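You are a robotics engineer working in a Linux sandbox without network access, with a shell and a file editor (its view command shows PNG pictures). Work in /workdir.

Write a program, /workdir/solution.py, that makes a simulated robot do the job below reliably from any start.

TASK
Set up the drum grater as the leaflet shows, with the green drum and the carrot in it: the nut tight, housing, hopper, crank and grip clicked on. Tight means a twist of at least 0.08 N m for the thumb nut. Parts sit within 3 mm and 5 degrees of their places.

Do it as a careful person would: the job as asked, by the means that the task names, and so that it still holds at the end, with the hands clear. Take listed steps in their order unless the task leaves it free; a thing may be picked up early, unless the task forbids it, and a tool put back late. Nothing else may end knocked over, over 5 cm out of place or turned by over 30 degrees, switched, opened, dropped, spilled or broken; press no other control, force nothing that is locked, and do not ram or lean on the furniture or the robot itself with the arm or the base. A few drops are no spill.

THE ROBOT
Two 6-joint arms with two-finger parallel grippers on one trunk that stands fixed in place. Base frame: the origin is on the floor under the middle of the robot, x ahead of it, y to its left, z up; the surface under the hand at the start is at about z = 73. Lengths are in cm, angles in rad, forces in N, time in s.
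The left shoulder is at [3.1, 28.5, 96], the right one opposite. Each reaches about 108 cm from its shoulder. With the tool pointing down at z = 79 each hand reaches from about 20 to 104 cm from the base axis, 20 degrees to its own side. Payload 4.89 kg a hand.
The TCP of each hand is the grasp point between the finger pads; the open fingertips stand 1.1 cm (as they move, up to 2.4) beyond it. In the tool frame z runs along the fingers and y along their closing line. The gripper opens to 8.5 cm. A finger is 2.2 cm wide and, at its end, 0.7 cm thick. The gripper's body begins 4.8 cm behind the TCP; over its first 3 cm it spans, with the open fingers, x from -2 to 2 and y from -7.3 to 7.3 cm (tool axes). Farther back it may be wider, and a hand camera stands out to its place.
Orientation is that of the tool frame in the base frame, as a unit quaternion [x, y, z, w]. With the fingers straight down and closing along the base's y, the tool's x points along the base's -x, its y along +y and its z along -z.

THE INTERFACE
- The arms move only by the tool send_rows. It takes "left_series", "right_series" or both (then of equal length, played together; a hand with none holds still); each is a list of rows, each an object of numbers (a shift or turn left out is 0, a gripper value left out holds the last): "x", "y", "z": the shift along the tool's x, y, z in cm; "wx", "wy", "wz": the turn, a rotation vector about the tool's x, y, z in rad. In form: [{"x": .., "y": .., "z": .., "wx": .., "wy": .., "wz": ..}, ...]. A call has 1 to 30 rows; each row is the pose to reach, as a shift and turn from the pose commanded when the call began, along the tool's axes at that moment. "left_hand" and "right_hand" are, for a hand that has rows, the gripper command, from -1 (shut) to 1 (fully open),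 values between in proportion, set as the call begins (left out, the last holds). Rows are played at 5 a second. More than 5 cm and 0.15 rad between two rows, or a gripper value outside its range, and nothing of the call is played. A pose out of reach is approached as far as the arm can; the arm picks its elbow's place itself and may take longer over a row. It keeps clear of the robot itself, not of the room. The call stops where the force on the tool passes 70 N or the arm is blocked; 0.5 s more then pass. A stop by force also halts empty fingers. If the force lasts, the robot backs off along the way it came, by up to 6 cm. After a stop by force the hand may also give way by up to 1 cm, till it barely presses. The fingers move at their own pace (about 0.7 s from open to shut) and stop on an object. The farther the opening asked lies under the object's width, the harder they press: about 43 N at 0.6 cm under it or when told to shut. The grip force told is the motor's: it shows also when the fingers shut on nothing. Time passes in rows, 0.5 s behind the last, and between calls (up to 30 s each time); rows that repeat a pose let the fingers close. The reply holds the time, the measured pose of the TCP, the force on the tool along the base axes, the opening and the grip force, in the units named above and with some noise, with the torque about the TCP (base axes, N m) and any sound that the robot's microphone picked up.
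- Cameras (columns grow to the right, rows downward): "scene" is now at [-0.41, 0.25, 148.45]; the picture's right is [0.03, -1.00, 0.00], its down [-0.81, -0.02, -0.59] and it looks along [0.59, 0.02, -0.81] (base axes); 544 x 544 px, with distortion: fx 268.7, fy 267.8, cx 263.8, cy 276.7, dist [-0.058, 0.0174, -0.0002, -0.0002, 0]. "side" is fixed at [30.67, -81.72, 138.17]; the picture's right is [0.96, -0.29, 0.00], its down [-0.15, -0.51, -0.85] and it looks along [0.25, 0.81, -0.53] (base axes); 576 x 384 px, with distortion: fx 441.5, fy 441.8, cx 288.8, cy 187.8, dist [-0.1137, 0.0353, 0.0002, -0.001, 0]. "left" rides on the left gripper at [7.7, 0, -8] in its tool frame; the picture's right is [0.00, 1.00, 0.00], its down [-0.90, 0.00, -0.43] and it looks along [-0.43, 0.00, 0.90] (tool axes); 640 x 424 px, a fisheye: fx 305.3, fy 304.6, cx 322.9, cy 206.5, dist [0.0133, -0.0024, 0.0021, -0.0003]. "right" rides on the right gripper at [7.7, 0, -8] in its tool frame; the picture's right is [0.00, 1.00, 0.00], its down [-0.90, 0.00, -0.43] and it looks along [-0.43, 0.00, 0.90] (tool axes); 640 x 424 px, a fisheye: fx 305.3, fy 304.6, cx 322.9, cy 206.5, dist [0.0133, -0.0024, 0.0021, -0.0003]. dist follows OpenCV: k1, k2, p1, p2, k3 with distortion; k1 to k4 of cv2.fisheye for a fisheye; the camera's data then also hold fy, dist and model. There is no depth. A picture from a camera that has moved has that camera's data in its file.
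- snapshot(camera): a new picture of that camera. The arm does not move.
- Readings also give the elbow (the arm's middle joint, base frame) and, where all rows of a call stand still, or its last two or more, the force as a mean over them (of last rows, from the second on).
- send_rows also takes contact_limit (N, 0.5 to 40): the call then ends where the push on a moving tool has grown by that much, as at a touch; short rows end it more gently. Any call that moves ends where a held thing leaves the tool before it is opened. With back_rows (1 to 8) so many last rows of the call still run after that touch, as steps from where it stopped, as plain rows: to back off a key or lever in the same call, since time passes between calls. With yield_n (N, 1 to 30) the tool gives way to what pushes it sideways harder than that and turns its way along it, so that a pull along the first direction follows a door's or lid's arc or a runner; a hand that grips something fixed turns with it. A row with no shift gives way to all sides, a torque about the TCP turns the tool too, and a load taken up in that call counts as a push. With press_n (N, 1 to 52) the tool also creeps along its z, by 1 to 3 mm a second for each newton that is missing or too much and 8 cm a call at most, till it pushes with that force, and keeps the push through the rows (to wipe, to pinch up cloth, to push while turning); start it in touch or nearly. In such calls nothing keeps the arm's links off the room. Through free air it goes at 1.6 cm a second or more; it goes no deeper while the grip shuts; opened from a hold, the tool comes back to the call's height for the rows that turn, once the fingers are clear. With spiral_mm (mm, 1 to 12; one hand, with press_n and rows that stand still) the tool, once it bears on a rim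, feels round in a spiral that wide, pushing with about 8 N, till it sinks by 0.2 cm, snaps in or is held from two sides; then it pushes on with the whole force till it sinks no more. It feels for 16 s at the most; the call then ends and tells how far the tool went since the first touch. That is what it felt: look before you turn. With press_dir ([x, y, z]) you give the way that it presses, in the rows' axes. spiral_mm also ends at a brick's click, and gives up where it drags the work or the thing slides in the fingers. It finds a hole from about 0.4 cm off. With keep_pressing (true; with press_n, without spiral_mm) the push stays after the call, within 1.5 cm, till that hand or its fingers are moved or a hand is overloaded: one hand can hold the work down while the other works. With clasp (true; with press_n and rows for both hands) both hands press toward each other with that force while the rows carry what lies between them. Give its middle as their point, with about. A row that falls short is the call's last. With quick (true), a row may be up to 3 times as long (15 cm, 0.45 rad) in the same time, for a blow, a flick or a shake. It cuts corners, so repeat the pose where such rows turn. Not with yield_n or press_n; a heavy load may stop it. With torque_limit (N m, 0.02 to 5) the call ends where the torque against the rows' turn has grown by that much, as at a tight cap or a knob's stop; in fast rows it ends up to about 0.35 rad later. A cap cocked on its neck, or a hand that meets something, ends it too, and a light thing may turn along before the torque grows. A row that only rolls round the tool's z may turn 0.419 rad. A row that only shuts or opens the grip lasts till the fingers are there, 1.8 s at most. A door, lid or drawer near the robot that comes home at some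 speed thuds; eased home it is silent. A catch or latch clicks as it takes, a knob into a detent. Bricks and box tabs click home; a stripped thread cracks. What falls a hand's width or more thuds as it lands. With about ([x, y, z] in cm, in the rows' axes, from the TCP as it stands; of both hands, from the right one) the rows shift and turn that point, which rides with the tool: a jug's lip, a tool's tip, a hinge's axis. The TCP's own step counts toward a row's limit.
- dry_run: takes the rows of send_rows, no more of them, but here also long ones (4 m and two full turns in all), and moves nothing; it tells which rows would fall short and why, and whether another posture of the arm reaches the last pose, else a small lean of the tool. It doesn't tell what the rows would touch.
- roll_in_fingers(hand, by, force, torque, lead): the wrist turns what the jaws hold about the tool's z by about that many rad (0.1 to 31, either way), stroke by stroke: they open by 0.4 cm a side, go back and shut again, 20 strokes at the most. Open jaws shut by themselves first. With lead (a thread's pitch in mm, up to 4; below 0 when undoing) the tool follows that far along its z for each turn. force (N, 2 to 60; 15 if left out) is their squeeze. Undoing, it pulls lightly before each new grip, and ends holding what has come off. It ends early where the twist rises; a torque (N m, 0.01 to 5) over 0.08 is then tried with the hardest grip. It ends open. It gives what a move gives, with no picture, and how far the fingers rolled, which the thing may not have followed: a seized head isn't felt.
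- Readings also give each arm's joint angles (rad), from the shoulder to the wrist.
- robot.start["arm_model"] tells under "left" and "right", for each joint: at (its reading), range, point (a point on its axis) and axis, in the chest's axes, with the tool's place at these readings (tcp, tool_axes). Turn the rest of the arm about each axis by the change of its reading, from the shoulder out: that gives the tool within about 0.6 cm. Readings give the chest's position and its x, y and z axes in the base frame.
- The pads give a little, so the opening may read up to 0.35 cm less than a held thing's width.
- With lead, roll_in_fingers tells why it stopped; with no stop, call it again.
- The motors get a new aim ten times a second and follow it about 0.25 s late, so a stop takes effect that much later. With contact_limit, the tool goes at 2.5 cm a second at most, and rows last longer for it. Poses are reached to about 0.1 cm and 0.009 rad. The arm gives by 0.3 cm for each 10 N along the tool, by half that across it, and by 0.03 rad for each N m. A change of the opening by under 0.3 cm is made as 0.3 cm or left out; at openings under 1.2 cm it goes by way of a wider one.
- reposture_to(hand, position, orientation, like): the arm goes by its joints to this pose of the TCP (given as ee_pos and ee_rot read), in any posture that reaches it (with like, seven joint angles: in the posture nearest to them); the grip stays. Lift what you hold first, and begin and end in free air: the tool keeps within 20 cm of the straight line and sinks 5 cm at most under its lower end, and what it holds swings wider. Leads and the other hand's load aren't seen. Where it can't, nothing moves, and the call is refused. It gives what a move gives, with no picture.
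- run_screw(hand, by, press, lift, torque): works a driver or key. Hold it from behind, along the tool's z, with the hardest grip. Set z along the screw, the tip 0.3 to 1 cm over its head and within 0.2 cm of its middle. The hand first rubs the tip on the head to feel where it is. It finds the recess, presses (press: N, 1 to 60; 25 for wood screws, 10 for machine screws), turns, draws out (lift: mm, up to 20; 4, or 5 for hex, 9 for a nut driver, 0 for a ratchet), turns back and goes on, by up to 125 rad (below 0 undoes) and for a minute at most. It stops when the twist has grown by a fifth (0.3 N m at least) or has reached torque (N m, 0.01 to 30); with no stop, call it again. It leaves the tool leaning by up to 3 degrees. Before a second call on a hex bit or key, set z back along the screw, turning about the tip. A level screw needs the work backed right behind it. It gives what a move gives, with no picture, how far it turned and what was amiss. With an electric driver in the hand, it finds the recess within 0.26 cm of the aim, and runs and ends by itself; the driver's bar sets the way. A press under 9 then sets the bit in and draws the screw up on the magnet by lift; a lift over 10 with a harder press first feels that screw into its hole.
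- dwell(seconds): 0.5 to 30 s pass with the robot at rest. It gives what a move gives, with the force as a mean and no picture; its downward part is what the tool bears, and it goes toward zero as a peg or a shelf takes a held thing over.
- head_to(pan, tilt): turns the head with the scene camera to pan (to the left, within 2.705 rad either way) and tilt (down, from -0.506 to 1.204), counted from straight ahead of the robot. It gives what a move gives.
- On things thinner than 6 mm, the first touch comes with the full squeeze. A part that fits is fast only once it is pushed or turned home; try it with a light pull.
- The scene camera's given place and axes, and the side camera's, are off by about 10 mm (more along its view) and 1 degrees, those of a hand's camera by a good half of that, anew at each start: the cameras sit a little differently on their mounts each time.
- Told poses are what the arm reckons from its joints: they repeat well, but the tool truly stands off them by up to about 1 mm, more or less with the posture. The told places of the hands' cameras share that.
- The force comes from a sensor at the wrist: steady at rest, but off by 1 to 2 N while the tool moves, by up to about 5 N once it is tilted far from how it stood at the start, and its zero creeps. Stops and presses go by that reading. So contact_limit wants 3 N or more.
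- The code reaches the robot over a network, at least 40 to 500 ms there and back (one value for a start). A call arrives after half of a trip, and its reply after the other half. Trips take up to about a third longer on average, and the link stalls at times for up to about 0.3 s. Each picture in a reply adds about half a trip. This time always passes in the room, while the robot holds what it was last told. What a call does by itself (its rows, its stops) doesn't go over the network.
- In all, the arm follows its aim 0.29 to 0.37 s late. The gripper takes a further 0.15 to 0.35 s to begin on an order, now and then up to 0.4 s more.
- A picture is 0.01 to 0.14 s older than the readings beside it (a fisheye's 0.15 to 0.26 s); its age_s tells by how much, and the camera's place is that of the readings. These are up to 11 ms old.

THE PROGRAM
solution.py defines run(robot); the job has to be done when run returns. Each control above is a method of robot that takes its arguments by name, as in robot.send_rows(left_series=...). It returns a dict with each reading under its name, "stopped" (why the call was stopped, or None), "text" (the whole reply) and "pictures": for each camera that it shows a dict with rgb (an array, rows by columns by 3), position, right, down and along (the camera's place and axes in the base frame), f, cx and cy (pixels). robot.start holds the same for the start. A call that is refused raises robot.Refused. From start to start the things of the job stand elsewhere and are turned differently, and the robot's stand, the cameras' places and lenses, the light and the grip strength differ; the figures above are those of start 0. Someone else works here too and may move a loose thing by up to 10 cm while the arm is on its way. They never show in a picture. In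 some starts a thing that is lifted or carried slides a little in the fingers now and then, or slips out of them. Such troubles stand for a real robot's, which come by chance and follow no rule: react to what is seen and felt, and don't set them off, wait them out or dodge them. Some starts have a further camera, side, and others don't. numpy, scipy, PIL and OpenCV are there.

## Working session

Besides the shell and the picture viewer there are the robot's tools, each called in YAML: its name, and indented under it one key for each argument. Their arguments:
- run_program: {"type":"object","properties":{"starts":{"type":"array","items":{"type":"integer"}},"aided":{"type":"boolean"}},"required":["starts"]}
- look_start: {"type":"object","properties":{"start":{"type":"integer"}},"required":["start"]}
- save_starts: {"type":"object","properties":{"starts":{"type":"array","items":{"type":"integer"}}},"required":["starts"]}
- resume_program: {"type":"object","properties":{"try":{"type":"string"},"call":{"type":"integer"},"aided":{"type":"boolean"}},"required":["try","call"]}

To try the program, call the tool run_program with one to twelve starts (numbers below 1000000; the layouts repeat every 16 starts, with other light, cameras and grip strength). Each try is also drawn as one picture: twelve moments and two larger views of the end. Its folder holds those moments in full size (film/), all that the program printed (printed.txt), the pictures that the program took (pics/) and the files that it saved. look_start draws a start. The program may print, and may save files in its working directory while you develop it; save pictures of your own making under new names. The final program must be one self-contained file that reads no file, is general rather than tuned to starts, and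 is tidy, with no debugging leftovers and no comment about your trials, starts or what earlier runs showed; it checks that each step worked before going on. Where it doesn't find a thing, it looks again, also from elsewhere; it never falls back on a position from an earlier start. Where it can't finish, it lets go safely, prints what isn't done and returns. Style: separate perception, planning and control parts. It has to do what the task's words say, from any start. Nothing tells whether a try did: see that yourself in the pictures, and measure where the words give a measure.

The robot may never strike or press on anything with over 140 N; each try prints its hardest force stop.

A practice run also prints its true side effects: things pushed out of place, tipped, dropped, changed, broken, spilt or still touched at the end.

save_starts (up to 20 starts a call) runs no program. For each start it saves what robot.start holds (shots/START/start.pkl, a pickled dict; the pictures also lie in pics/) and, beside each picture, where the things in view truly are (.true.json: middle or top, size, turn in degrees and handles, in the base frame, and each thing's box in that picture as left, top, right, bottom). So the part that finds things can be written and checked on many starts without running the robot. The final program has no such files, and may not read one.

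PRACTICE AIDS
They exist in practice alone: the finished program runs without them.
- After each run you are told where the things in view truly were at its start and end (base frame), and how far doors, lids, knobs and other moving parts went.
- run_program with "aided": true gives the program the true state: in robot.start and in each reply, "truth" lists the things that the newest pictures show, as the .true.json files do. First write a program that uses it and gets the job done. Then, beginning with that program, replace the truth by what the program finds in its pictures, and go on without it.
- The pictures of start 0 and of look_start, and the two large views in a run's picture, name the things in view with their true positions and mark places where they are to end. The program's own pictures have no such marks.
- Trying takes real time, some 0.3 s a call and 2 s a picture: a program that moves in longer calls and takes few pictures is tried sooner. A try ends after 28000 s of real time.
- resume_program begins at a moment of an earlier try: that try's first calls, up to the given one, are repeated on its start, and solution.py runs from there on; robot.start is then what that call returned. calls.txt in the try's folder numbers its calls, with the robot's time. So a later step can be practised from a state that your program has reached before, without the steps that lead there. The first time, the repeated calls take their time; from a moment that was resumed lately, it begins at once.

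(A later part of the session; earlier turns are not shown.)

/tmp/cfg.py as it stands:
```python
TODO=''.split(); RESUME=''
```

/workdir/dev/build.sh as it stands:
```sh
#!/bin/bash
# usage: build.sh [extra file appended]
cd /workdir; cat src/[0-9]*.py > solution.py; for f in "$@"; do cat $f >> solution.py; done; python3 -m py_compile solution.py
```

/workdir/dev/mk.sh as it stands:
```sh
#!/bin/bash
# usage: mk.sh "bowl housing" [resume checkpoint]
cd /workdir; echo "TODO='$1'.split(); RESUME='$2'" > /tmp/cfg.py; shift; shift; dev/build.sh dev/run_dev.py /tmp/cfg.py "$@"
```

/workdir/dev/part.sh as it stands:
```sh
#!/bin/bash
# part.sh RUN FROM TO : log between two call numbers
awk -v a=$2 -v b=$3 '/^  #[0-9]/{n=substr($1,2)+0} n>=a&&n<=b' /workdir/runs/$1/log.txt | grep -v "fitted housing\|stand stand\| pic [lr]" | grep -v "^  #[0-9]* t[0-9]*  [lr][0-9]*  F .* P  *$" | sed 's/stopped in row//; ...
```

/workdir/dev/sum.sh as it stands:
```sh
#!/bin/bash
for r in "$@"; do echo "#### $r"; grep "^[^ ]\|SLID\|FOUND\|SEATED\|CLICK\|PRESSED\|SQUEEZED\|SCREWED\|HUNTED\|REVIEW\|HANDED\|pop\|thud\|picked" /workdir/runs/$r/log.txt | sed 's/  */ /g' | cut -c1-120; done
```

```bash
cd /workdir; sed -n 1,270p src/80_work.py
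```

```text
class Handler:
    """Takes loose parts up and sets them down."""

    def __init__(self, body, scout):
        self.body, self.scout, self.world = body, scout, body.world
        self.grasps = {}

    def grip(self, name, hold, tool):
        """Goes in from where the hand stands back, shuts the fingers and checks that they stop at the part's width.

        On a part that sits in its seat the hand gives way as they shut, so that it leaves the stand unloaded."""
        body, hand = self.body, hold.hand
        body.line(hand, tool @ shift(0, 0, 1 - BACK_OFF))
        blocked = body.line(hand, tool, 0.5, contact_limit=8) or apart(body.tool(hand), tool)[0] > 0.4
        if not blocked and SEATS[name].begun(self.world, hold.part):
            body.rest(hand, 10, opening=0, yield_n=2)
        elif not blocked:
            body.rest(hand, 2, opening=0)
        if blocked or abs(self.world.gaps[hand] - hold.grasp.width) > 0.45:
            self.world.balked.append((hand, tool))
            self.open_and_back_off(hand, hold.opening)
            raise Setback(f'the fingers missed the {name}')

    def take(self, name, hold, T):
        """Takes hold of a part at a pose. The pads centre it between them and set it square to them."""
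        world, hand = self.world, hold.hand
        self.grip(name, hold, hold.moved_with(name, T))
        planned = inverse(hold.grasp.tool)
        off = nearest_twin(name, inverse(self.body.tool(hand)) @ T, planned) @ hold.grasp.tool
        self.scout.gripped[hand] = shift(off[0, 3], 0, off[2, 3]) @ turn(Y * rotation_vector(off)[1]) @ planned
        self.grasps[hand], self.scout.usual_fit[hand] = hold.grasp, 0.65
        world.poses.pop(name, None)
        world.held = {hand: (name, self.scout.gripped[hand]), other(hand): None}

    def pick(self, name, hold, views):
        body, world, hand = self.body, self.world, hold.hand
        body.park(other(hand))
        body.travel(hand, hold.tool @ shift(0, 0, -BACK_OFF), hold.opening)
        self.scout.confirm(name, views + [body.picture(hand)])
        self.take(name, hold, world.poses[name])
        taken_at = body.tool(hand)
        if body.line(hand, shift(-4 * hold.way) @ taken_at, 0.5, contact_limit=7):
            if not self.has_lost(hand):
                body.line(hand, taken_at, 0.3, contact_limit=5)
                self.let_go(hand, hold.opening)
            raise Setback(f'the {name} could not be lifted')
        self.check_hold(hand, [body.picture(hand)])

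    def hand_over(self, giver):
        """Passes the held part to the other hand, which takes it as its seat needs it; tells whether that is possible."""
        body, world, taker = self.body, self.world, other(giver)
        name = world.held[giver][0]
        plan = taker in SEATS[name].hands and plan_handover(world, name, giver, self.present_grasp(giver))
        if not plan:
            return False
        _, show, take = plan
        self.release_drum()
        body.park(taker)
        body.travel(giver, show.tool)
        body.travel(taker, take.tool @ shift(0, 0, -BACK_OFF), take.opening)
        self.check_hold(giver, [body.picture(giver), body.picture(taker)])
        self.take(name, take, world.where(name))
        self.open_and_back_off(giver, show.opening)
        self.check_hold(taker, [body.picture(taker), body.picture(giver)])
        return True

    def has_lost(self, hand):
        return self.world.gaps[hand] < self.grasps[hand].width - max(0.25, 0.3 * self.grasps[hand].width)

    def check_hold(self, hand, views):
        if self.has_lost(hand):
            raise Setback(f'the {self.world.held[hand][0]} has slipped out of the fingers')
        if not self.scout.follow_held(hand, views):
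            raise Setback(f'the {self.world.held[hand][0]} has slid in the fingers')

    def look_over(self, hand):
        """Finds out whether and how a hand still holds its part; tells whether that is known now."""
        self.body.rest(hand, 3)
        seen = not self.has_lost(hand) and self.scout.find_held(hand)
        if self.has_lost(hand):
            self.note_loss(hand)
        elif self.world.gaps[hand] < self.grasps[hand].width - 0.25:
            self.grasps[hand] = self.present_grasp(hand)
        return seen

    def present_grasp(self, hand):
        """The planned grasp or, if the part has slid, the one that the hand has now."""
        (name, lies), planned = self.world.held[hand], self.grasps[hand]
        if alike(name, lies, inverse(planned.tool), 0.25, 4 * DEG):
            return planned
        lies = nearest_twin(name, lies, inverse(planned.tool))
        return Grasp(inverse(lies), min(planned.width, self.world.gaps[hand] + 0.1), angle_between(lies[:3, 2], -Z) / DEG, planned.cost)

    def open_and_back_off(self, hand, opening):
        self.body.rest(hand, 2, opening)
        self.body.back_off(hand, BACK_OFF)

    def let_go(self, hand, opening):
        world = self.world
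        name = world.held[hand][0]
        world.poses[name], world.held[hand] = world.where(name), None
        self.open_and_back_off(hand, opening)

    def note_loss(self, hand):
        """Opens a hand that its part has slipped from, and leaves the part to be searched for."""
        name = self.world.held[hand][0]
        self.let_go(hand, self.grasps[hand].opening(1.0))
        self.scout.lose(name)

    def tool_for(self, hand, T, like):
        """The tool's pose that puts the held part at a pose, turned as nearly as can be like another."""
        name, lies = self.world.held[hand]
        return nearest_twin(name, T, like @ lies) @ inverse(lies)

    def set_down(self, hold):
        body, hand = self.body, hold.hand
        body.travel(hand, shift(0, 0, 4) @ hold.tool)
        if self.has_lost(hand):
            raise Setback(f'the {self.world.held[hand][0]} has slipped out of the fingers')
        self.scout.follow_held(hand, [body.picture(hand)])
        tool = self.tool_for(hand, hold.part, hold.tool)
        if not body.line(hand, shift(0, 0, 0.8) @ tool, 0.5, contact_limit=6):
            body.line(hand, shift(0, 0, -0.6) @ tool, 0.1, contact_limit=4)
        self.let_go(hand, hold.opening)

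    def put_aside(self, hand):
        """Sets the held part down at a free place."""
        name = self.world.held[hand][0]
        self.body.park(other(hand))
        hold = resting_hold(Space(self.world, hand), name, self.present_grasp(hand))
        if not hold:
            raise Setback(f'there is no place to set the {name} down')
        self.set_down(hold)

    def lower(self, hand):
        """Lets the held part down where the hand is, until it touches, and lets it go."""
        self.body.line(hand, shift(0, 0, -40) @ self.body.tool(hand), 0.5, contact_limit=4)
        self.let_go(hand, self.grasps[hand].opening(1.0))

    def plan(self, name):
        """How to take a loose part and where to leave it; the left hand lets the drum go if it is needed or in the way."""
        world, plans = self.world, []
        if carry(inverse(world.stand), world.poses[name][:3, 3])[0] < -3:
            self.release_drum()
        for T in ends_swapped(name, world.poses[name]):
            world.poses[name] = T
            plans.append((*plan_transfer(world, name), T))
        cost, take, leave, world.poses[name] = min(plans, key=lambda plan: plan[0])
        if world.steadying and cost > 9:
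            self.release_drum()
            return self.plan(name)
        return take, leave

    def take_up(self, name):
        """Takes a loose part up; gives where it is to be left."""
        world = self.world
        take, leave = self.plan(name)
        planned = world.poses[name]
        views = self.scout.examine(take.hand if take else self.scout.free_hand(planned[:3, 3]), name)
        if self.scout.review(name, views) or not take or not alike(name, planned, world.poses[name], 0.4, 5 * DEG):
            take, leave = self.plan(name)
        if not take:
            raise Setback(f'there is no way to take the {name}')
        self.pick(name, take, views)
        return leave

    def fetch(self, name):
        """Gets a part into a hand, held so that it can go to its seat."""
        world = self.world
        for _ in range(5):
            leave = None if world.holder(name) else self.take_up(name)
            hand = world.holder(name)
            if isinstance(leave, Hold):
                self.set_down(leave)
            elif leave != 'other hand' and self.seat_hold(hand) or self.hand_over(hand):
                return
            else:
                self.put_aside(hand)
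        raise Setback(f'the {name} cannot be held as its seat needs it')

    def seat_hold(self, hand):
        """The hold with which a hand can bring its part to the seat, or None."""
        name = self.world.held[hand][0]
        if hand not in SEATS[name].hands:
            return None
        return seat_site(seat_space(self.world, hand, name), name, [self.present_grasp(hand)]).best()

    def retake(self, name):
        """Takes hold of a part that is partly in its seat; gives the hold."""
        world, seat = self.world, SEATS[name]
        for hand in seat.hands:
            hold = seat_site(Space(world, hand, [name], making_way=True), name, at=world.poses[name]).best()
            if hold:
                self.body.park(other(hand))
                self.body.travel(hand, hold.tool @ shift(0, 0, -BACK_OFF), hold.opening)
                return hold
        raise Setback(f'there is no way to take the {name} in its seat')

    def release_drum(self):
        if self.world.steadying:
            self.world.steadying = False
            self.open_and_back_off('left', 7.5)

    def steady_drum(self, name):
        """Holds the drum in the housing by its flange, and pushes it home, for a part that goes on at its other end."""
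        if not self.world.steadying:
            self.scout.measure_base(name, self.scout.look_at_seat('bush'))
            true_up(self.world)
            hold = steadying_hold(self.world)
            if not hold:
                raise Setback('there is no way to steady the drum')
            self.body.park('right')
            self.body.travel('left', hold.tool @ shift(0, 0, -BACK_OFF), hold.opening)
            self.grip('drum', hold, hold.tool)
            self.world.steadying = True
        self.body.press('left', SEATS['drum'].way(self.world), 2.5, 3)


THREAD_PITCH = 0.125
FREE_RUN = 26.0   # how far in rad a nut that has just caught can be spun on without meeting the crank
TIGHT = 0.2       # the twist in N m to which it is done up


class Screwing:
    """The strokes of a hand that holds the nut at the shaft."""

    def __init__(self, body, hold):
        world, seat = body.world, SEATS['nut']
        self.body, self.hand, self.opening = body, hold.hand, hold.opening
        self.axis, self.centre, self.nominal = seat.way(world), seat.home(world)[:3, 3], body.tool(hold.hand)
        tight = shift(self.axis * (seat.miss(world, world.where('nut'))[0] + 0.2)) @ self.nominal
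        self.first, self.last = free_turn(Space(world, self.hand), tight, self.axis, self.centre, self.opening)

    @property
    def angle(self):
        middle = (self.first + self.last) / 2
        return middle + rotation_vector(self.body.tool(self.hand) @ inverse(turn(self.axis * middle) @ self.nominal)) @ self.axis

    def swing_to(self, goal, step, **options):
        """Turns the hand to an angle, going forward with the thread; gives the reason if it was stopped."""
        begun = self.angle
        angles = np.linspace(begun, goal, 2 + int(abs(goal - begun) / step))[1:]
        depths = ((self.body.tool(self.hand) - self.nominal)[:3, 3] @ self.axis
                  + THREAD_PITCH / (2 * np.pi) * np.maximum(angles - begun, 0))
        return self.body.play(self.hand, [shift(self.axis * d) @ turn(self.axis * a, self.centre) @ self.nominal
                                          for a, d in zip(angles, depths)], **options)

    def catch(self):
        """Presses the nut on the thread while turning it; tells whether it then holds against a light pull."""
        body, hand = self.body, self.hand
        for _ in range(2):
            self.swing_to(max(self.first, self.last - 4.0), 0.14)
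            misread = np.clip(-body.wrench(hand)[0] @ self.axis, 0, 3)
            self.swing_to(self.last, 0.14, **body.pressing(hand, self.axis, 5 + misread))
            if body.is_fast(hand, self.axis):
                return True
        return False

    def new_grip(self):
        self.body.rest(self.hand, 1, self.opening)
        self.swing_to(self.first, 0.4, quick=True)
        self.body.rest(self.hand, 3, 0)
        self.body.zero(self.hand)

    def twist(self):
        """The steady twist against turning on."""
        self.body.rest(self.hand, 4)
        return -self.body.twist(self.hand, self.axis, self.centre)
```

```bash
cd /workdir; sed -n 270,525p src/80_work.py
```

```text
        return -self.body.twist(self.hand, self.axis, self.centre)

    def snug(self):
        """Turns on in small steps; tells whether the twist rose to a tight one, which goes away as the fingers open."""
        for _ in range(8):
            self.swing_to(self.angle + 0.04, 0.02)
            twist = self.twist()
            if twist > TIGHT:
                self.body.rest(self.hand, 1, self.opening)
                if twist - self.twist() > 0.7 * TIGHT:
                    return True
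                self.body.zero(self.hand)
                self.body.rest(self.hand, 3, 0)
        return False

    def tighten(self, free_run, has_lost):
        """Turns the nut on, quickly while it is sure to run free; tells whether it came to take a tight twist."""
        turned = 0.0
        while turned < 2.5 * FREE_RUN:
            if self.angle > self.last - 0.15:
                self.new_grip()
                if has_lost(self.hand):
                    return False
            begun = self.angle
            if turned + self.last - begun < free_run:
                stopped = self.swing_to(self.last, 0.4, quick=True, torque_limit=1.5 * TIGHT)
            else:
                stopped = self.swing_to(self.last, 0.14, torque_limit=TIGHT)
            if stopped and self.snug():
                return True
            turned += max(self.angle - begun, 0.5) + 8 * bool(stopped)
        return False


class Fitter:
    """Puts parts in their seats."""

    def __init__(self, body, scout, handler):
        self.body, self.scout, self.handler, self.world = body, scout, handler, body.world

    def short_of(self, name):
        """How far the held part still is from where it is to be let go."""
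        return SEATS[name].miss(self.world, self.world.where(name))[0] - SEATS[name].drop

    def line_up(self, hand, name):
        """Brings the held part before its seat, measuring both; gives the hold at the seat."""
        body, world, scout, handler, seat = self.body, self.world, self.scout, self.handler, SEATS[name]
        hold = handler.seat_hold(hand)
        if not hold:
            raise Setback(f'the {name} cannot reach its seat as it is held')

        def before_seat(distance):
            return shift(-seat.way(world) * (seat.lead + distance)) @ handler.tool_for(hand, seat.release(world), hold.tool)

        body.park(other(hand))
        room = Space(world, hand).clearance(world.arms[hand].solve([before_seat(STANDOFF + d) for d in (3, 2, 1)]),
                                            world.gaps[hand], world.held[hand])
        body.travel(hand, before_seat(STANDOFF + 3 - np.append(room > 0.5, True).argmax()))
        views = [body.picture(hand)]
        handler.check_hold(hand, views)
        scout.measure_base(name, views)
        body.line(hand, before_seat(STANDOFF), 1.5)
        now = [body.picture(hand)]
        if name == 'drum':
            mouth = carry(world.poses['housing'], -5.0 * X)
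            now += filter(None, [scout.look('right', mouth, 22, np.arctan2(world.stand[1, 1], world.stand[0, 1]) + 0.5, 55 * DEG)])
        handler.check_hold(hand, now)
        scout.measure_base(name, views + now)
        body.park(other(hand))
        body.line(hand, before_seat(0.3), 1.0)
        return hold

    def advance(self, hand, name, beyond):
        """Moves the held part toward a little beyond its place, until it touches."""
        seat, body = SEATS[name], self.body
        distance = self.short_of(name) + beyond
        for stretch, pace in ((distance - 2.5, 0.35), (min(distance, 2.5), 0.12)):
            if stretch > 0 and body.line(hand, shift(seat.way(self.world) * stretch) @ body.tool(hand), pace, contact_limit=5):
                return

    def wiggle(self, hand, way, radius):
        """Pushes lightly while giving way sideways, going round a small circle and rocking about the way."""
        body = self.body
        middle, across = body.eased(hand, way), axes(way, Z + 0.1 * X)[:, :2]
        centre = self.world.where(self.world.held[hand][0])[:3, 3]
        phases = np.linspace(0, 2 * np.pi, 10) if radius else []
        poses = [shift(radius * across @ [np.cos(a), np.sin(a)]) @ turn(way * 0.25 * radius * np.sin(2 * a), centre) @ middle
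                 for a in phases]
        body.play(hand, poses + [middle] * 4, **body.pressing(hand, way, 6))

    def slide_in(self, hand, name):
        """Slides the held part into its seat, feeling round where it is held up; tells whether it got there."""
        seat, way = SEATS[name], SEATS[name].way(self.world)
        slack = 0.2 if name == 'bowl' else 0.35
        beyond = 0 if seat.drop else -0.15 if name == 'drum' else 0.3
        self.advance(hand, name, beyond)
        radii = [0, 0.08, 0.15]
        while radii and self.short_of(name) > slack and not seat.drop and not self.handler.has_lost(hand):
            before, radius = self.short_of(name), radii.pop(0)
            if radius and before > seat.lead - 0.5:
                self.body.press(hand, way, 6, 3, spiral_mm=4)
                radii = []
            else:
                self.wiggle(hand, way, radius)
            if slack < self.short_of(name) < before - 0.4:
                self.advance(hand, name, beyond)
                radii = [0, 0.08, 0.15]
        return self.short_of(name) < slack + 0.25 and not self.handler.has_lost(hand)

    def push_harder(self, hand, name, most):
        """Pushes harder and harder until a part clicks; tells whether it did."""
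        body, way = self.body, SEATS[name].way(self.world)
        if name == 'crank':
            return self.clasp_crank(way, most)
        for force in np.arange(18, most + 4, 4.5):
            if not body.clicked:
                body.press(hand, way, force, 4)
        body.press(hand, way, 1.5, 4)
        return body.clicked

    def clasp_crank(self, way, most):
        """Pushes the crank against the left hand, in small steps so that the stand never takes much of the push."""
        body, pushes = self.body, [0.0]
        while not body.clicked and pushes[-1] < most and (len(pushes) < 6 or pushes[-1] > pushes[-4] + 1.5):
            pushes.append(body.clasp(way, max(0, pushes[-1]) + 5))
        push = pushes[-1]
        for _ in range(12):
            if push > 2:
                push = body.clasp(way, max(0.5, push - 7))
        return body.clicked

    def before_push(self, name):
        """Takes a hand before a part that sits in its seat, for one of pushes_on; gives the hold and the tool's pose for it."""
        body, world = self.body, self.world
        true_up(world)
        hold = push_hold(world, name)
        if not hold:
            raise Setback(f'there is no way to push the {name} home')
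        body.park(other(hold.hand))
        body.travel(hold.hand, hold.tool @ shift(0, 0, -BACK_OFF), hold.opening)
        self.scout.measure_base(name, [body.picture(hold.hand)])
        return hold, hold.moved_with(name, seated_pose(world, name))

    def brace_drum(self):
        """Changes the left hand's hold on the drum's flange for a touch on its end."""
        body, way = self.body, SEATS['drum'].way(self.world)
        body.rest('left', 2, 7.5)
        pads = carry(body.tool('left'), gripper_corners(5.0)[:16])
        overlap = ((pads - SEATS['drum'].home(self.world)[:3, 3]) @ way).max()
        body.line('left', shift(-way * (overlap + 0.4)) @ body.tool('left'), 1.0)
        body.rest('left', 3, 5.0)
        body.touch('left', way, 0.8)

    def press_home(self, name):
        """Pushes with the ends of the fingers on a part that sits in its seat; tells whether it clicked."""
        body, backed = self.body, name == 'crank'
        hold, tool = self.before_push(name)
        if backed:
            self.brace_drum()
        body.line(hold.hand, tool @ shift(0, 0, -2), 1.5)
        body.line(hold.hand, tool, 0.3, contact_limit=5)
        body.tare(hold.hand)
        clicked = body.touch(hold.hand, SEATS[name].way(self.world), 1.0) and self.push_harder(hold.hand, name, 36)
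        body.back_off(hold.hand, BACK_OFF)
        self.handler.release_drum()
        return clicked

    def squeeze_grip(self):
        """Squeezes grip and crank together in one hand, which leaves the stand unloaded; tells whether the grip clicked."""
        self.handler.release_drum()
        hold, tool = self.before_push('grip')
        self.handler.grip('grip', hold, tool)
        self.body.rest(hold.hand, 2)
        self.handler.open_and_back_off(hold.hand, hold.opening)
        return self.body.clicked

    def screw_on(self, hold, begun):
        """Screws the held nut on, which may be on the thread already; tells whether it got tight."""
        screwing, slanting = Screwing(self.body, hold), hold.grasp.tilt > 5
        if not begun:
            if slanting:   # the force sensor's zero changes as a slanting hand swings round
                screwing.swing_to(screwing.last, 0.14)
                self.body.tare(hold.hand)
            self.advance(hold.hand, 'nut', -0.5)
            if not screwing.catch():
                self.withdraw(hold.hand, 'nut')
                raise Setback('the nut did not catch the thread')
        return screwing.tighten(0 if begun or slanting else FREE_RUN - 4, self.handler.has_lost)

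    def refit_housing(self):
        """Presses the housing on again after its clip has come undone."""
        self.handler.release_drum()
        self.body.popped = self.body.undone = False
        clicked = self.press_home('hopper' if 'hopper' in self.world.fitted else 'housing')
        if not clicked and self.scout.standing_proud('housing', self.scout.look_at_seat('housing')):
            self.body.popped = True
            raise Setback('the housing has come undone')

    def withdraw(self, hand, name):
        seat = SEATS[name]
        distance = seat.lead + STANDOFF - self.short_of(name)
        if distance > 0:
            self.body.line(hand, shift(-seat.way(self.world) * distance) @ self.body.tool(hand), 0.4, contact_limit=12)

    def take_to_seat(self, name):
        """Gets a part before its seat, or takes it where it is in there already; gives the hold and which of these it was."""
        world, handler, seat = self.world, self.handler, SEATS[name]
        if not seat.backed:
            handler.release_drum()
        if not world.holder(name) and name not in world.poses:
            self.scout.hunt(name)
        true_up(world)
        begun = not world.holder(name) and seat.begun(world, world.poses[name])
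        if not begun:
            handler.fetch(name)
        if seat.backed:
            handler.steady_drum(name)
        if begun:
            hold = handler.retake(name)
            handler.take(name, hold, world.poses[name])
        else:
            hold = self.line_up(world.holder(name), name)
        self.body.tare(hold.hand)
        return hold, begun

    def put_in(self, name):
        """Brings a part home and lets it go; tells whether it was felt or heard to become fast, if it has to."""
        world, seat = self.world, SEATS[name]
        hold, begun = self.take_to_seat(name)
        if name == 'nut':
            fast = self.screw_on(hold, begun)
        elif self.slide_in(hold.hand, name):
            fast = not seat.clicks or name != 'grip' and self.push_harder(hold.hand, name, 30)
        else:
            self.withdraw(hold.hand, name)
            raise Setback(f'the {name} did not go into its seat')
        if name == 'drum':
            world.poses[name], world.held[hold.hand], world.steadying = world.where(name), None, True
        else:
            self.handler.let_go(hold.hand, hold.opening)
        if seat.clicks or seat.drop:
            world.poses[name] = seated_pose(world, name)
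        if seat.clicks and not fast:
            fast = self.squeeze_grip() if name == 'grip' else self.press_home(name)
        return fast

    def fit(self, name):
        """One attempt at one of the leaflet's steps."""
        world, scout, seat = self.world, self.scout, SEATS[name]
        fast = self.put_in(name)
        if name == 'housing':
            self.body.popped = self.body.undone
        views = scout.look_at_seat(name)
        if not scout.seated(name, views) or not fast and (not seat.clicks or scout.standing_proud(name, views)):
            raise Setback(f'the {name} is not home')
        world.fitted.append(name)
```

```bash
cd /workdir; dev/mk.sh ""
```

```text
(no output)
```

run_program:
  starts: [30,31,35,70]

```text
start 30: the program ran to its end; ended at 1079 s after 464 calls; force stops 0; side effects: none; picture: runs/025_start30/film.png
truly, at the start (base frame, cm): catch bowl middle [52.2, -0.7, 76.2], turned -179.0 degrees; green grating drum middle [64.9, 24.6, 78.2], turned 120.0 degrees; white bush middle [80.4, 11.9, 75.0], turned -179.0 degrees; carrot piece middle [86.6, -1.5, 74.8], turned -112.0 degrees; wooden pusher middle [57.0, 13.6, 78.4], turned 81.0 degrees; grater housing middle [88.3, -21.8, 76.4], turned 65.0 degrees; grater crank middle [66.9, -33.1, 76.4], turned -90.0 degrees; thumb nut middle [50.0, -13.3, 75.1], turned 6.0 degrees; black crank grip middle [71.4, -17.8, 75.3], turned -92.0 degrees; grater hopper middle [78.5, -39.4, 76.0], turned 41.0 degrees; yellow grating drum middle [55.4, 24.6, 78.2], turned 170.0 degrees; grey parts board middle [66.9, -2.0, 74.9], turned -90.0 degrees; grater stand middle [71.4, -2.5, 78.6], turned -90.0 degrees
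truly, at the end (base frame, cm): catch bowl middle [71.4, 0.5, 77.8], turned 164.0 degrees; green grating drum middle [71.4, -7.7, 86.3], turned -159.0 degrees; white bush middle [71.4, -11.1, 86.3], turned -180.0 degrees; carrot piece middle [71.6, -6.8, 90.7], turned -133.0 degrees; wooden pusher middle [71.5, -6.6, 96.7], turned 91.0 degrees; grater housing middle [71.4, -6.8, 88.0], turned -89.0 degrees; grater crank middle [71.5, -13.3, 83.2], turned 169.0 degrees; thumb nut middle [71.5, -14.1, 86.3], turned -179.0 degrees; black crank grip middle [71.5, -14.5, 79.9], turned -179.0 degrees; grater hopper middle [71.4, -6.5, 95.3], turned 91.0 degrees; yellow grating drum middle [55.4, 24.6, 78.2], turned 173.0 degrees
real 1739 cpu 99

start 31: the program ran to its end; ended at 1091 s after 457 calls; force stops 0; side effects: none; picture: runs/025_start31/film.png
truly, at the start (base frame, cm): catch bowl middle [49.7, 11.6, 76.2], turned 88.0 degrees; green grating drum middle [54.9, 29.6, 78.2], turned 113.0 degrees; white bush middle [68.2, -16.1, 75.0], turned -150.0 degrees; carrot piece middle [42.5, 2.5, 76.0], turned 120.0 degrees; wooden pusher middle [72.8, 31.2, 78.4], turned 16.0 degrees; grater housing middle [68.2, -33.2, 77.0], turned 87.0 degrees; grater crank middle [56.9, -28.1, 76.4], turned -90.0 degrees; thumb nut middle [64.0, -25.7, 75.1], turned 53.0 degrees; black crank grip middle [49.8, -6.2, 75.3], turned 80.0 degrees; grater hopper middle [77.7, -7.6, 75.4], turned -110.0 degrees; yellow grating drum middle [45.4, 29.6, 78.2], turned 168.0 degrees; grater stand middle [61.4, 2.5, 78.6], turned -90.0 degrees; grey parts board middle [56.9, 3.0, 74.9], turned -90.0 degrees; stock pot lid middle [90.4, -50.0, 94.4], turned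 -78.0 degrees
truly, at the end (base frame, cm): catch bowl middle [61.4, 5.4, 77.8], turned 78.0 degrees; green grating drum middle [61.4, -2.7, 86.3], turned 175.0 degrees; white bush middle [61.4, -6.1, 86.3], turned -107.0 degrees; carrot piece middle [61.2, -1.4, 90.7], turned 77.0 degrees; wooden pusher middle [61.3, -1.5, 96.7], turned 0.0 degrees; grater housing middle [61.4, -1.8, 87.9], turned -90.0 degrees; grater crank middle [61.6, -8.3, 83.2], turned 0.0 degrees; thumb nut middle [61.4, -9.1, 86.3], turned 0.0 degrees; black crank grip middle [61.8, -9.5, 79.9], turned -180.0 degrees; grater hopper middle [61.4, -1.6, 95.3], turned -90.0 degrees; yellow grating drum middle [45.4, 29.6, 78.2], turned 172.0 degrees
real 1862 cpu 89

start 35: the program ran to its end; ended at 1055 s after 421 calls; force stops 0; side effects: none; picture: runs/025_start35/film.png
truly, at the start (base frame, cm): catch bowl middle [43.8, 6.9, 76.2], turned 33.0 degrees; green grating drum middle [54.9, 24.6, 78.2], turned 113.0 degrees; white bush middle [52.1, -27.2, 75.0], turned -88.0 degrees; carrot piece middle [61.4, 10.2, 76.0], turned -144.0 degrees; wooden pusher middle [70.8, -1.7, 78.4], turned 75.0 degrees; grater housing middle [47.1, -8.0, 77.0], turned 5.0 degrees; grater crank middle [56.9, -33.1, 76.4], turned -90.0 degrees; thumb nut middle [58.6, -18.1, 75.1], turned 31.0 degrees; black crank grip middle [43.1, -23.7, 75.3], turned -158.0 degrees; grater hopper middle [76.3, -19.9, 75.6], turned 82.0 degrees; grater stand middle [61.4, -2.5, 78.6], turned -90.0 degrees; grey parts board middle [56.9, -2.0, 74.9], turned -90.0 degrees; yellow grating drum middle [45.4, 24.6, 78.2], turned 167.0 degrees; stock pot lid middle [90.4, -55.0, 94.4],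 turned -78.0 degrees
truly, at the end (base frame, cm): catch bowl middle [61.4, 0.4, 77.8], turned 7.0 degrees; green grating drum middle [61.4, -7.6, 86.3], turned -164.0 degrees; white bush middle [61.4, -11.0, 86.3], turned -180.0 degrees; carrot piece middle [61.4, -6.6, 90.7], turned -154.0 degrees; wooden pusher middle [61.5, -6.5, 96.7], turned 90.0 degrees; grater housing middle [61.4, -6.7, 88.0], turned -90.0 degrees; grater crank middle [61.6, -13.3, 83.2], turned 0.0 degrees; thumb nut middle [61.4, -14.0, 86.3], turned 0.0 degrees; black crank grip middle [61.7, -14.4, 79.9], turned -176.0 degrees; grater hopper middle [61.4, -6.5, 95.3], turned 0.0 degrees; yellow grating drum middle [45.4, 24.6, 78.2], turned 171.0 degrees
real 1810 cpu 82

start 70: the program ran to its end; ended at 899 s after 414 calls; force stops 0; side effects: none; picture: runs/025_start70/film.png
truly, at the start (base frame, cm): catch bowl middle [84.0, -14.3, 76.2], turned -106.0 degrees; green grating drum middle [64.9, 19.6, 78.2], turned 101.0 degrees; white bush middle [67.0, -46.3, 75.0], turned -167.0 degrees; carrot piece middle [88.9, -4.8, 74.4], turned -89.0 degrees; wooden pusher middle [84.6, 3.0, 78.4], turned 6.0 degrees; grater housing middle [59.4, -10.4, 77.0], turned -66.0 degrees; grater crank middle [66.9, -38.1, 76.4], turned -90.0 degrees; thumb nut middle [51.7, -2.6, 75.1], turned -101.0 degrees; black crank grip middle [59.8, -36.7, 75.3], turned -79.0 degrees; grater hopper middle [70.8, -22.7, 76.0], turned 125.0 degrees; yellow grating drum middle [55.4, 19.6, 78.2], turned 162.0 degrees; grey parts board middle [66.9, -7.0, 74.9], turned -90.0 degrees; grater stand middle [71.4, -7.5, 78.6], turned -90.0 degrees; grater leaflet middle [103.4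, 13.0, 86.3], turned -91.0 degrees
truly, at the end (base frame, cm): catch bowl middle [71.4, -4.6, 77.8], turned -116.0 degrees; green grating drum middle [71.4, -12.8, 86.3], turned 179.0 degrees; white bush middle [71.3, -16.1, 86.3], turned -165.0 degrees; carrot piece middle [71.1, -11.7, 90.7], turned -149.0 degrees; wooden pusher middle [71.4, -11.6, 96.7], turned 0.0 degrees; grater housing middle [71.4, -11.8, 88.0], turned -91.0 degrees; grater crank middle [71.4, -18.4, 83.2], turned 0.0 degrees; thumb nut middle [71.3, -19.1, 86.3], turned 179.0 degrees; black crank grip middle [71.4, -19.5, 79.9], turned 180.0 degrees; grater hopper middle [71.4, -11.6, 95.3], turned 89.0 degrees; yellow grating drum middle [55.4, 19.6, 78.2], turned 173.0 degrees
real 1538 cpu 93
```

```bash
cd /workdir; dev/sum.sh 025_start30 025_start31 025_start35 025_start70 | cut -c1-220 | grep -v '^ picked\|^ SEATED .* True' | head -220
```

```text
#### 025_start30
== bowl after call 36 real 112 cpu 29
== housing after call 62 real 190 cpu 31
 HANDED OVER by right True
 CLICK housing True grip force 29.300 0.100
== drum after call 107 real 329 cpu 37
== bush after call 134 real 397 cpu 41
== crank after call 175 real 545 cpu 48
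 CLICK crank True grip force 29.300 29.000
== nut after call 216 real 734 cpu 51
 #239 t540 r4 F [-4.2 -1.1 -0.1] M [ 0.04 0.07 -0.13] gap 2.770 P [ 9.74 -0.06 12.23] {'heard': 'pop'}
 SCREWED True short -0.050
 CLICK housing True grip force 0.000 0.100
 PRESSED HOME housing True
== grip after call 295 real 1221 cpu 54
 SQUEEZED True
== hopper after call 363 real 1460 cpu 69
 CLICK hopper True grip force 0.000 29.600
== carrot after call 390 real 1519 cpu 71
 #403 t940 l11 F [ 1.2 1.7 -0.3] M [-0.25 0.17 0.03] gap 0.000 P stopped in row 9 (left hand): the held thing left the t
carrot: stopped in row 9 (left hand): the held thing left the tool; the commanded pose is now the measured one
 HUNTED carrot [-2.792 7.398 -0.011] [-0.003 -0.012 1. ]
== pusher after call 438 real 1659 cpu 93
The grater is set up.
== end after call 464 real 1736 cpu 96
#### 025_start31
== bowl after call 36 real 119 cpu 31
== housing after call 61 real 196 cpu 32
 HANDED OVER by right True
 CLICK housing True grip force 30.900 0.100
== drum after call 105 real 328 cpu 38
== bush after call 133 real 410 cpu 43
== crank after call 161 real 533 cpu 48
 SLID crank im55 q 0.55 moved [ 1.8 -0.05 1.27] [ 0.8 -38.7 -1.7] at [ 9.39 -0.05 11.88]
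crank: the crank has slid in the fingers
 FOUND crank im56 q 0.65 moved [-14.46 -13.82 10.38] [ 2.3 -16.4 -1.1] at [ -5.33 -13.88 21.35]
 SLID crank im59 q 0.60 moved [ 1.06 -0.03 -0.06] [-0.3 -9.9 0.5] at [12.66 -0.03 11.83]
crank: the crank has slid in the fingers
 FOUND crank im60 q 0.71 moved [-16.56 -13.85 11.77] [ 3.6 -44.8 -3.9] at [ -5.33 -13.8 21.43]
 CLICK crank True grip force 31.100 31.000
== nut after call 268 real 987 cpu 59
 SCREWED True short -0.062
== grip after call 339 real 1455 cpu 62
 SQUEEZED True
== hopper after call 376 real 1611 cpu 69
 CLICK hopper True grip force 0.100 31.200
== carrot after call 403 real 1680 cpu 71
== pusher after call 428 real 1761 cpu 82
The grater is set up.
== end after call 457 real 1858 cpu 85
#### 025_start35
== bowl after call 36 real 121 cpu 30
== housing after call 61 real 213 cpu 32
 CLICK housing True grip force 0.000 39.700
== drum after call 93 real 322 cpu 36
== bush after call 120 real 401 cpu 41
== crank after call 146 real 505 cpu 46
 CLICK crank True grip force 39.000 40.000
== nut after call 187 real 715 cpu 49
 SCREWED True short -0.227
== grip after call 255 real 1263 cpu 53
 #267 t687 l3 press_n=2.9 press_dir=[-1. -0.01 -0.01] F [-0.5 -0.9 -0.7] M [0.12 0.04 0. ] gap 5.630 P [-5.84 -0.07 12.9
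 SQUEEZED True
 CLICK housing False grip force 0.000 0.500
 PRESSED HOME housing False
== hopper after call 315 real 1502 cpu 57
hopper: stopped in row 6 (right hand): the held thing left the tool; the commanded pose is now the measured one
 HUNTED hopper [21.635 16.925 -1.297] [ 0. -0.008 1. ]
 CLICK hopper True grip force 0.000 40.100
== carrot after call 366 real 1625 cpu 62
== pusher after call 395 real 1715 cpu 74
The grater is set up.
== end after call 421 real 1806 cpu 78
#### 025_start70
== bowl after call 37 real 118 cpu 30
== housing after call 62 real 192 cpu 32
 HANDED OVER by right True
 CLICK housing True grip force 29.700 0.000
== drum after call 106 real 324 cpu 37
== bush after call 134 real 390 cpu 42
== crank after call 161 real 481 cpu 47
 CLICK crank True grip force 29.200 29.900
== nut after call 201 real 655 cpu 50
 SCREWED True short 0.145
== grip after call 279 real 1103 cpu 55
 SQUEEZED True
== hopper after call 323 real 1288 cpu 60
 CLICK hopper True grip force 0.000 29.800
== carrot after call 350 real 1348 cpu 63
 HANDED OVER by left True
== pusher after call 388 real 1473 cpu 86
The grater is set up.
== end after call 414 real 1535 cpu 90
```

View /workdir/runs/025_start31/film.png

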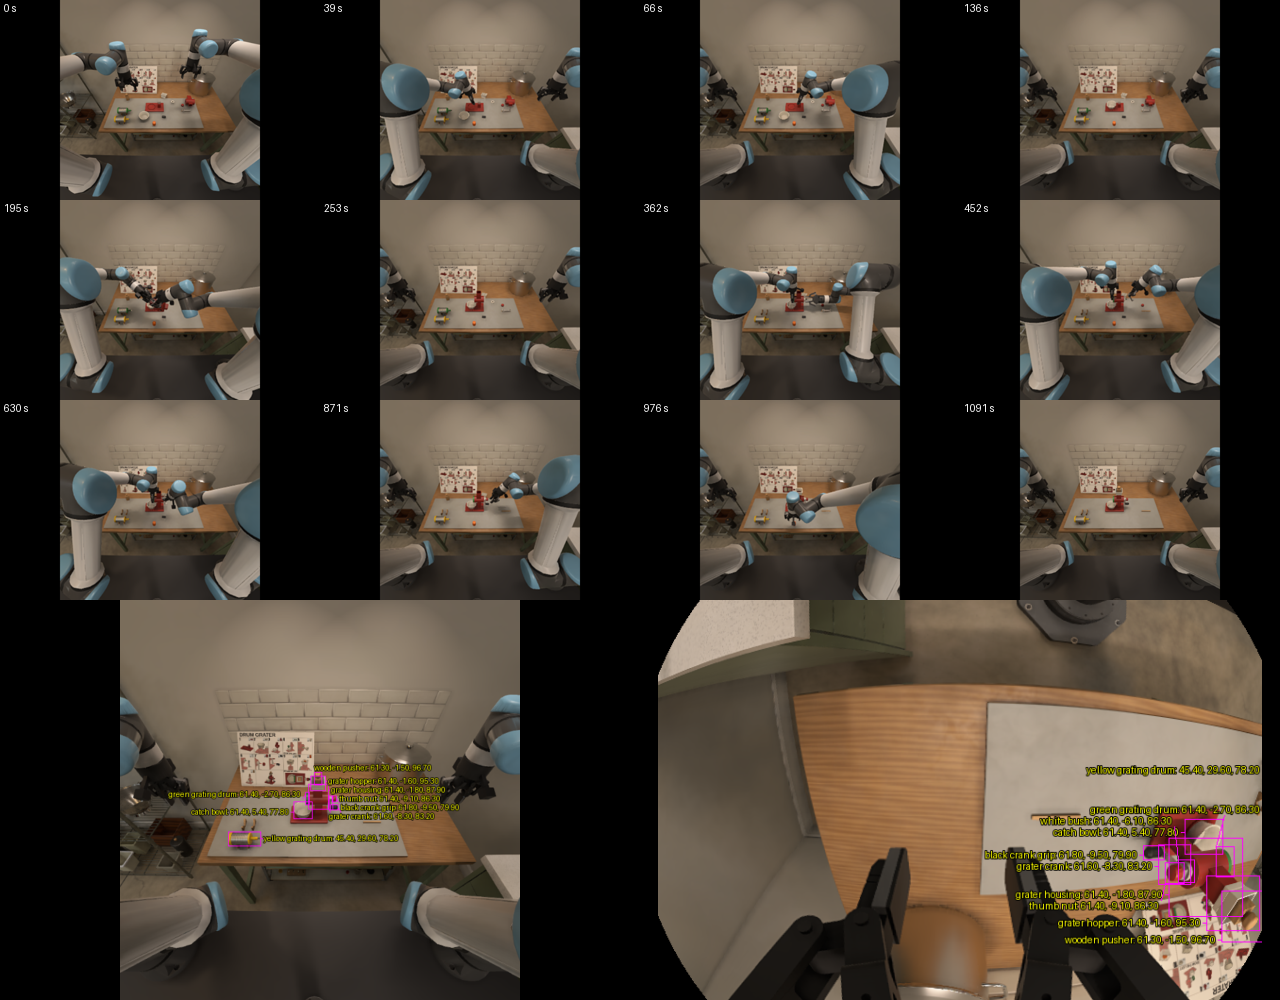

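```bash
cd /workdir; dev/part.sh 025_start35 236 345 210 | head -120
```

```text
 #236 t610 r14 quick=True F [ 1.4 1.8 -2.8] M [0.06 0.41 0.34] gap 4.480 P [ 8.7 -0.03 12.16] LF [-1. -0.4 -2.4] [ 0.07 -0.04 -0.01] 
 #237 t613 r3 right_hand=-1.0 F [ 2.1 2.6 -2.7] M [0.06 0.4 0.33] gap 2.770 P [ 8.72 -0.02 12.15] LF [-1.4 -0.8 -1.9] [ 0.05 -0.09 -0.07] 
 #238 t620 r30 torque_limit=0.2 F [ 1.9 0.7 -2.2] M [0.1 0.6 0.44] gap 2.770 P [ 8.68 0.04 12.16] LF [ 0. -0.1 -2.8] [ 0.09 -0.21 0.11] 
 #239 t623 r10 torque_limit=0.2 F [ 2.1 0.1 -1.8] M [0.19 0.37 0.59] gap 2.770 P [ 8.62 -0.02 12.1 ] LF [-1.2 1.5 -1.5] [-0.08 0.05 -0.1 ] 
 #240 t625 r1 right_hand=0.04 F [ 1.8 1.4 -2.6] M [0.08 0.37 0.27] gap 4.400 P [ 8.53 0.05 12.12] LF [-1. -0.2 -2.1] [ 0.03 -0. 0. ] 
 #241 t629 r14 quick=True F [ 1.9 1.6 -2.5] M [0.08 0.35 0.28] gap 4.400 P [ 8.57 -0.04 12.08] LF [-0.6 -0.4 -1.9] [ 0.04 -0. 0. ] 
 #242 t631 r3 right_hand=-1.0 F [ 2. 1.6 -2.5] M [0.09 0.36 0.31] gap 2.770 P [ 8.59 -0.03 12.07] LF [-0.9 -1.3 -2. ] [ 0.16 -0. 0. ] 
 #243 t633 r30 torque_limit=0.2 F [ 2.1 2.2 -2.3] M [-0.07 0.37 0.36] gap 2.770 P [ 8.6 -0.02 12.13] LF [-1.1 -1.1 -0.7] [ 0.23 -0.11 -0.1 ] 3 (right): the torque grew by the amount asked 
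 #245 t637 r4 F [ 1.9 2.4 -2.7] M [0.25 0.42 0.54] gap 2.770 P [ 8.6 -0.02 12.13] 
 #247 t641 r4 F [ 1.9 2. -2.6] M [0.53 0.5 0.43] gap 2.770 P [ 8.59 -0.02 12.13] 
 #248 t643 r1 right_hand=0.04 F [ 2. 1.4 -2.5] M [0.06 0.36 0.29] gap 4.480 P [ 8.59 -0.03 12.13] LF [ 0.1 -1.1 0.1] [0.16 0.07 0.01] 
 #249 t645 r4 F [ 2. 1.3 -2.7] M [0.06 0.38 0.27] gap 4.480 P [ 8.59 -0.03 12.13] 
 SCREWED True short -0.227
 #250 t646 r2 right_hand=0.04 F [ 1.9 1.2 -2.9] M [0.06 0.41 0.26] gap 4.480 P [ 8.59 -0.03 12.13] LF [-0.1 -0.2 -0.2] [ 0.13 -0.05 0.05] 
 fitted drum im64 q 0.00 moved [0. 0. 0.] [0. 0. 0.] at [-5.67 -0. 12.11]
 seated nut im65 q 0.79 moved [ 0.2 -0.05 -0.19] [ 0. 0.8 -0.5] at [ 6.16 -0.02 11.99]
 SEATED nut True [0.03 0.14 1.1 ]
== grip after call 255 real 1263 cpu 53
 examine grip im67 q 0.78 moved [-0. -0.04 -0.03] [ 0.1 0.1 -0.6] at [ 17.4 -19.98 0.99]
 #260 t674 r10 right_hand=0.02 F [-2.5 0.1 0.3] M [-0.01 -0.35 0.16] gap 4.480 P [ 15.41 -15.01 7.44] LF [-0.3 -0.6 -0.1] [ 0.14 -0.03 0.03] 
 confirm grip im69 q 0.78 moved [-0. 0.01 -0.01] [-0.4 -0.1 0. ] at [ 17.39 -19.97 0.99]
 #263 t680 r9 cl=8 F [-3. 0.5 0.1] M [-0.07 -0.44 0.2 ] gap 4.480 P [ 16.35 -17.18 2.91] LF [-0.5 -0.1 -0.6] [ 0.06 -0.09 0.03] 
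 #264 t682 r2 right_hand=-1.0 F [-2.8 0.6 0. ] M [-0.1 -0.42 0.19] gap 2.270 P [ 16.35 -17.18 2.92] LF [-0.4 -0.4 -0.1] [ 0.09 -0.08 0.03] 
 #265 t685 r9 cl=7 F [-1.8 0.6 0. ] M [-0.08 -0.29 0.1 ] gap 2.270 P [ 16.29 -17.21 6.89] LF [-0.4 -0.8 -0.2] [ 0.16 -0.07 0.03] 
 held grip im70 q 0.89 moved [-0.03 0.01 0. ] [ 0. 0. -0.1] at [ 17.32 -19.98 4.96]
 picked grip right tilt 60 w 2.140 open 4.340
 #267 t687 l3 press_n=2.9 F [-0.5 -0.9 -0.7] M [0.12 0.04 0. ] gap 5.630 P [-5.84 -0.07 12.95] LF [-0.5 -0.9 -0.7] [0.12 0.04 0. ] {'heard': 'pop'}
 #268 t692 r17 F [ 0.4 0.2 -2. ] M [0. 0.2 0.06] gap 2.270 P {'heard': 'snap'}
 held grip im71 q 0.91 moved [-0.09 -0.06 -0.02] [0. 0. 0.2] at [12.76 0.3 5.84]
 fitted drum im72 q 0.00 moved [0. 0. 0.] [0. 0. 0.] at [-5.67 -0.02 12.14]
 fitted crank im72 q 0.51 moved [-0.02 -0.01 0. ] [-0.2 0.1 -0. ] at [ 4.92 -0.01 12.16]
 #270 t695 r4 F [ 0.3 0.4 -1.5] M [-0.01 0.18 0.04] gap 2.270 P [12.79 0.16 7.53] 
 held grip im73 q 0.91 moved [0.01 0.06 0.01] [-0. -0. -0.2] at [9.68 0.28 5.71]
 fitted drum im74 q 0.00 moved [0. 0. 0.] [0. 0. 0.] at [-5.65 0.02 12.17]
 fitted crank im74 q 0.54 moved [-0.02 -0.02 0. ] [-0.7 0.1 -0. ] at [ 4.92 0.04 12.19]
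 #274 t701 r2 cl=5 F [ 0.6 0.8 -1.3] M [-0.06 0.18 0.07] gap 2.270 P [10.99 0.2 7.64] LF [-3.1 -0.9 -0.7] [0.1 0.04 0. ] 
 #275 t704 r22 cl=5 F [ 0.6 0.2 -0.9] M [-0.01 0.15 0.06] gap 2.270 P [10.38 0.22 7.62] LF [-0.4 -0.6 -0.6] [ 0.08 0.01 -0. ] 9 (right): TOUCH 
 advanced grip short 1.613
 #276 t706 r4 press_n=6.7 F [ 0.8 0.2 -1.9] M [-0.03 0.18 0.06] gap 2.270 P [9.98 0.22 7.63] LF [-0.4 -0.4 -0.3] [ 0.09 -0.02 0.01] 
 #277 t708 r14 cl=5 F [ 0.7 0.2 -1.9] M [-0.01 0.12 0.04] gap 2.270 P [9.32 0.2 7.6 ] LF [-0. -1.2 -0.1] [ 0.17 0.03 -0.02] 9 (right): TOUCH 
 advanced grip short 0.553
 #278 t710 r4 press_n=6.7 F [ 6.6 0. -3.5] M [-0.01 0.12 0.05] gap 2.270 P [9.29 0.21 7.58] LF [-0.5 -1.1 0.2] [0.17 0.07 0. ] 
 #279 t714 r14 press_n=6.7 F [ 5. 0.3 -2.5] M [0. 0.08 0.04] gap 2.270 P [9.15 0.16 7.52] LF [-0.5 -0.6 0.2] [0.1 0.11 0.01] 
 #280 t718 r14 press_n=6.7 F [ 5.4 0.2 -2.3] M [-0.02 0.09 0.03] gap 2.270 P [9.05 0.2 7.47] LF [-0.8 -1.2 0.8] [0.15 0.07 0.01] 
 slid in grip True short 0.292
 #281 t720 r2 right_hand=-0.12 F [ 0.1 0.2 -1.5] M [0.01 0.12 0.02] gap 3.810 P [9.05 0.2 7.46] LF [ 0.7 -0.9 -0.3] [ 0.15 0.08 -0.01] 
 #283 t725 l2 left_hand=0.76 F [-0.5 -0.5 0.6] M [ 0.09 -0.08 -0.01] gap 7.560 P [-5.98 -0.01 12.94] 
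 #286 t736 r15 right_hand=0.48 F [-2.5 1.7 -0.2] M [-0.14 -0.3 0.33] gap 6.270 P [7.16 5.46 9.2 ] 
 fitted drum im75 q 0.00 moved [0. 0. 0.] [0. 0. 0.] at [-5.66 0.07 12.26]
 fitted crank im75 q 0.52 moved [-0.04 0.08 -0. ] [ 1.3 -0.1 0. ] at [ 4.9 0.1 12.27]
 #289 t742 r10 cl=8 F [-2.9 2. -0.6] M [-0.21 -0.33 0.36] gap 6.270 P [7.04 1.65 6.61] 
 #290 t750 r10 yield_n=2 right_hand=-1.0 F [-2.8 2. -0.1] M [-0.21 -0.34 0.36] gap 4.310 P [7.02 1.62 6.66] {'heard': 'snap'}
 #292 t753 r2 right_hand=0.48 F [-2.8 1.9 -0.1] M [-0.14 -0.33 0.35] gap 6.330 P [7.02 1.62 6.66] 
 SQUEEZED True
 fitted drum im76 q 0.00 moved [0. 0. 0.] [0. 0. 0.] at [-5.68 -0.02 12.18]
 fitted crank im76 q 0.62 moved [ 0.07 -0.1 -0.03] [-1.5 -0. 0. ] at [ 4.95 0.01 12.17]
 seated grip im77 q 0.78 moved [ 0.05 0.03 -0.12] [0. 0.4 0.8] at [5.71 0.26 5.68]
 SEATED grip True [-0.01 0.1 0.84]
 #298 t769 r11 right_hand=-0.22 F [-0.6 -0.1 -0.4] M [-0.01 -0.09 0.02] gap 3.330 P [-0.56 0. 28.13] 
 #301 t774 r8 cl=5 F [-1.3 -0.3 0.2] M [ 0.04 -0.17 0.03] gap 3.330 P [-0.51 0.03 23.1 ] 
 #303 t779 r18 cl=3.5 F [-1.2 -0.1 0.4] M [ 0.05 -0.11 0.02] gap 3.330 P [-0.52 0.03 22.87] 9 (right): TOUCH 
 #304 t780 r4 press_n=18.0 F [ 0.8 -3. 18.4] M [-0.12 -0.11 0.03] gap 3.360 P [-0.52 0.02 22.85] 
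 #305 t782 r4 press_n=22.5 F [ 1.4 -4. 23. ] M [-0.1 -0.1 0.04] gap 3.390 P [-0.52 0.02 22.84] 
 #306 t784 r4 press_n=27.0 F [ 0.2 -5.2 27.8] M [-0.23 -0.21 0.06] gap 3.110 P [-0.56 -0.01 22.87] 
 #307 t786 r4 press_n=31.5 F [ 1.9 -5.4 31.2] M [-0.21 -0.16 0.06] gap 3.110 P [-0.56 -0.01 22.87] 
 #308 t788 r4 press_n=36.0 F [ 2.6 -6.3 37.1] M [-0.28 -0.16 0.06] gap 3.110 P [-0.56 -0.01 22.87] 
 #309 t790 r4 press_n=1.5 F [-1.2 -0.3 2.5] M [-0.01 -0.11 0.04] gap 2.910 P [-0.57 -0. 22.9 ] 
 CLICK housing False grip force 0.000 0.500
 #310 t792 r5 F [-1.4 -0.1 -0.4] M [-0. -0.21 -0.02] gap 3.330 P 3 (right): the held thing left the tool 
 PRESSED HOME housing False
 seated housing im79 q 0.75 moved [-0.01 -0.01 0.02] [-0.2 -0.2 0.2] at [-0.5 0. 12.18]
== hopper after call 315 real 1502 cpu 57
 examine hopper im81 q 0.72 moved [ 0.05 0.2 -0.14] [0.6 1.2 2.8] at [13.01 14.56 -0.38]
 #320 t818 r11 right_hand=0.88 F [-0.8 -0.6 -0.3] M [ 0.08 -0.09 -0.01] gap 8.010 P [12.54 14.48 8.6 ] 
 confirm hopper im83 q 0.80 moved [ 0.01 -0. 0.01] [-0.1 -0.1 0. ] at [13.02 14.55 -0.37]
 #323 t824 r9 cl=8 F [-0.8 -0.6 0.1] M [ 0.07 -0.1 -0.01] gap 8.010 P [12.92 15.55 3.53] 
 #324 t827 r2 right_hand=-1.0 F [-0.7 -0.5 -0.1] M [ 0.07 -0.09 0.01] gap 5.800 P [12.92 15.55 3.55] 
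 #325 t830 r9 cl=7 F [-0.8 -0.1 -0.5] M [ 0.03 -0.09 -0. ] gap 5.800 P [12.94 15.53 7.53] 
 held hopper im84 q 0.68 moved [-0.04 -0.01 -0.02] [ 0.4 -0.1 0.2] at [12.93 14.54 3.58]
 picked hopper right tilt 30 w 5.800 open 8.000
 #327 t833 r11 F [-0.7 -0.4 -0.4] M [ 0.06 -0.06 -0. ] gap 1.370 P 6 (right): the held thing left the tool 
hopper: 6 (right): the held thing left the tool; the commanded pose is now the measured one
 #329 t837 r2 right_hand=0.6 F [-0.5 -0.5 -0.5] M [ 0.07 -0.04 -0. ] gap 6.750 P [ 6.1 8.94 20.8 ] 
 HUNTED hopper [21.635 16.925 -1.297] [ 0. -0.008 1. ]
 examine hopper im86 q 0.73 moved [-0.06 -0.07 0.1 ] [-0.4 0.2 -0.1] at [21.57 16.85 -1.2 ]
 #345 t873 r13 right_hand=0.88 F [-2.2 0.7 -1.2] M [-0.15 -0.33 0.09] gap 8.090 P [22.17 18.16 7.62] 
```

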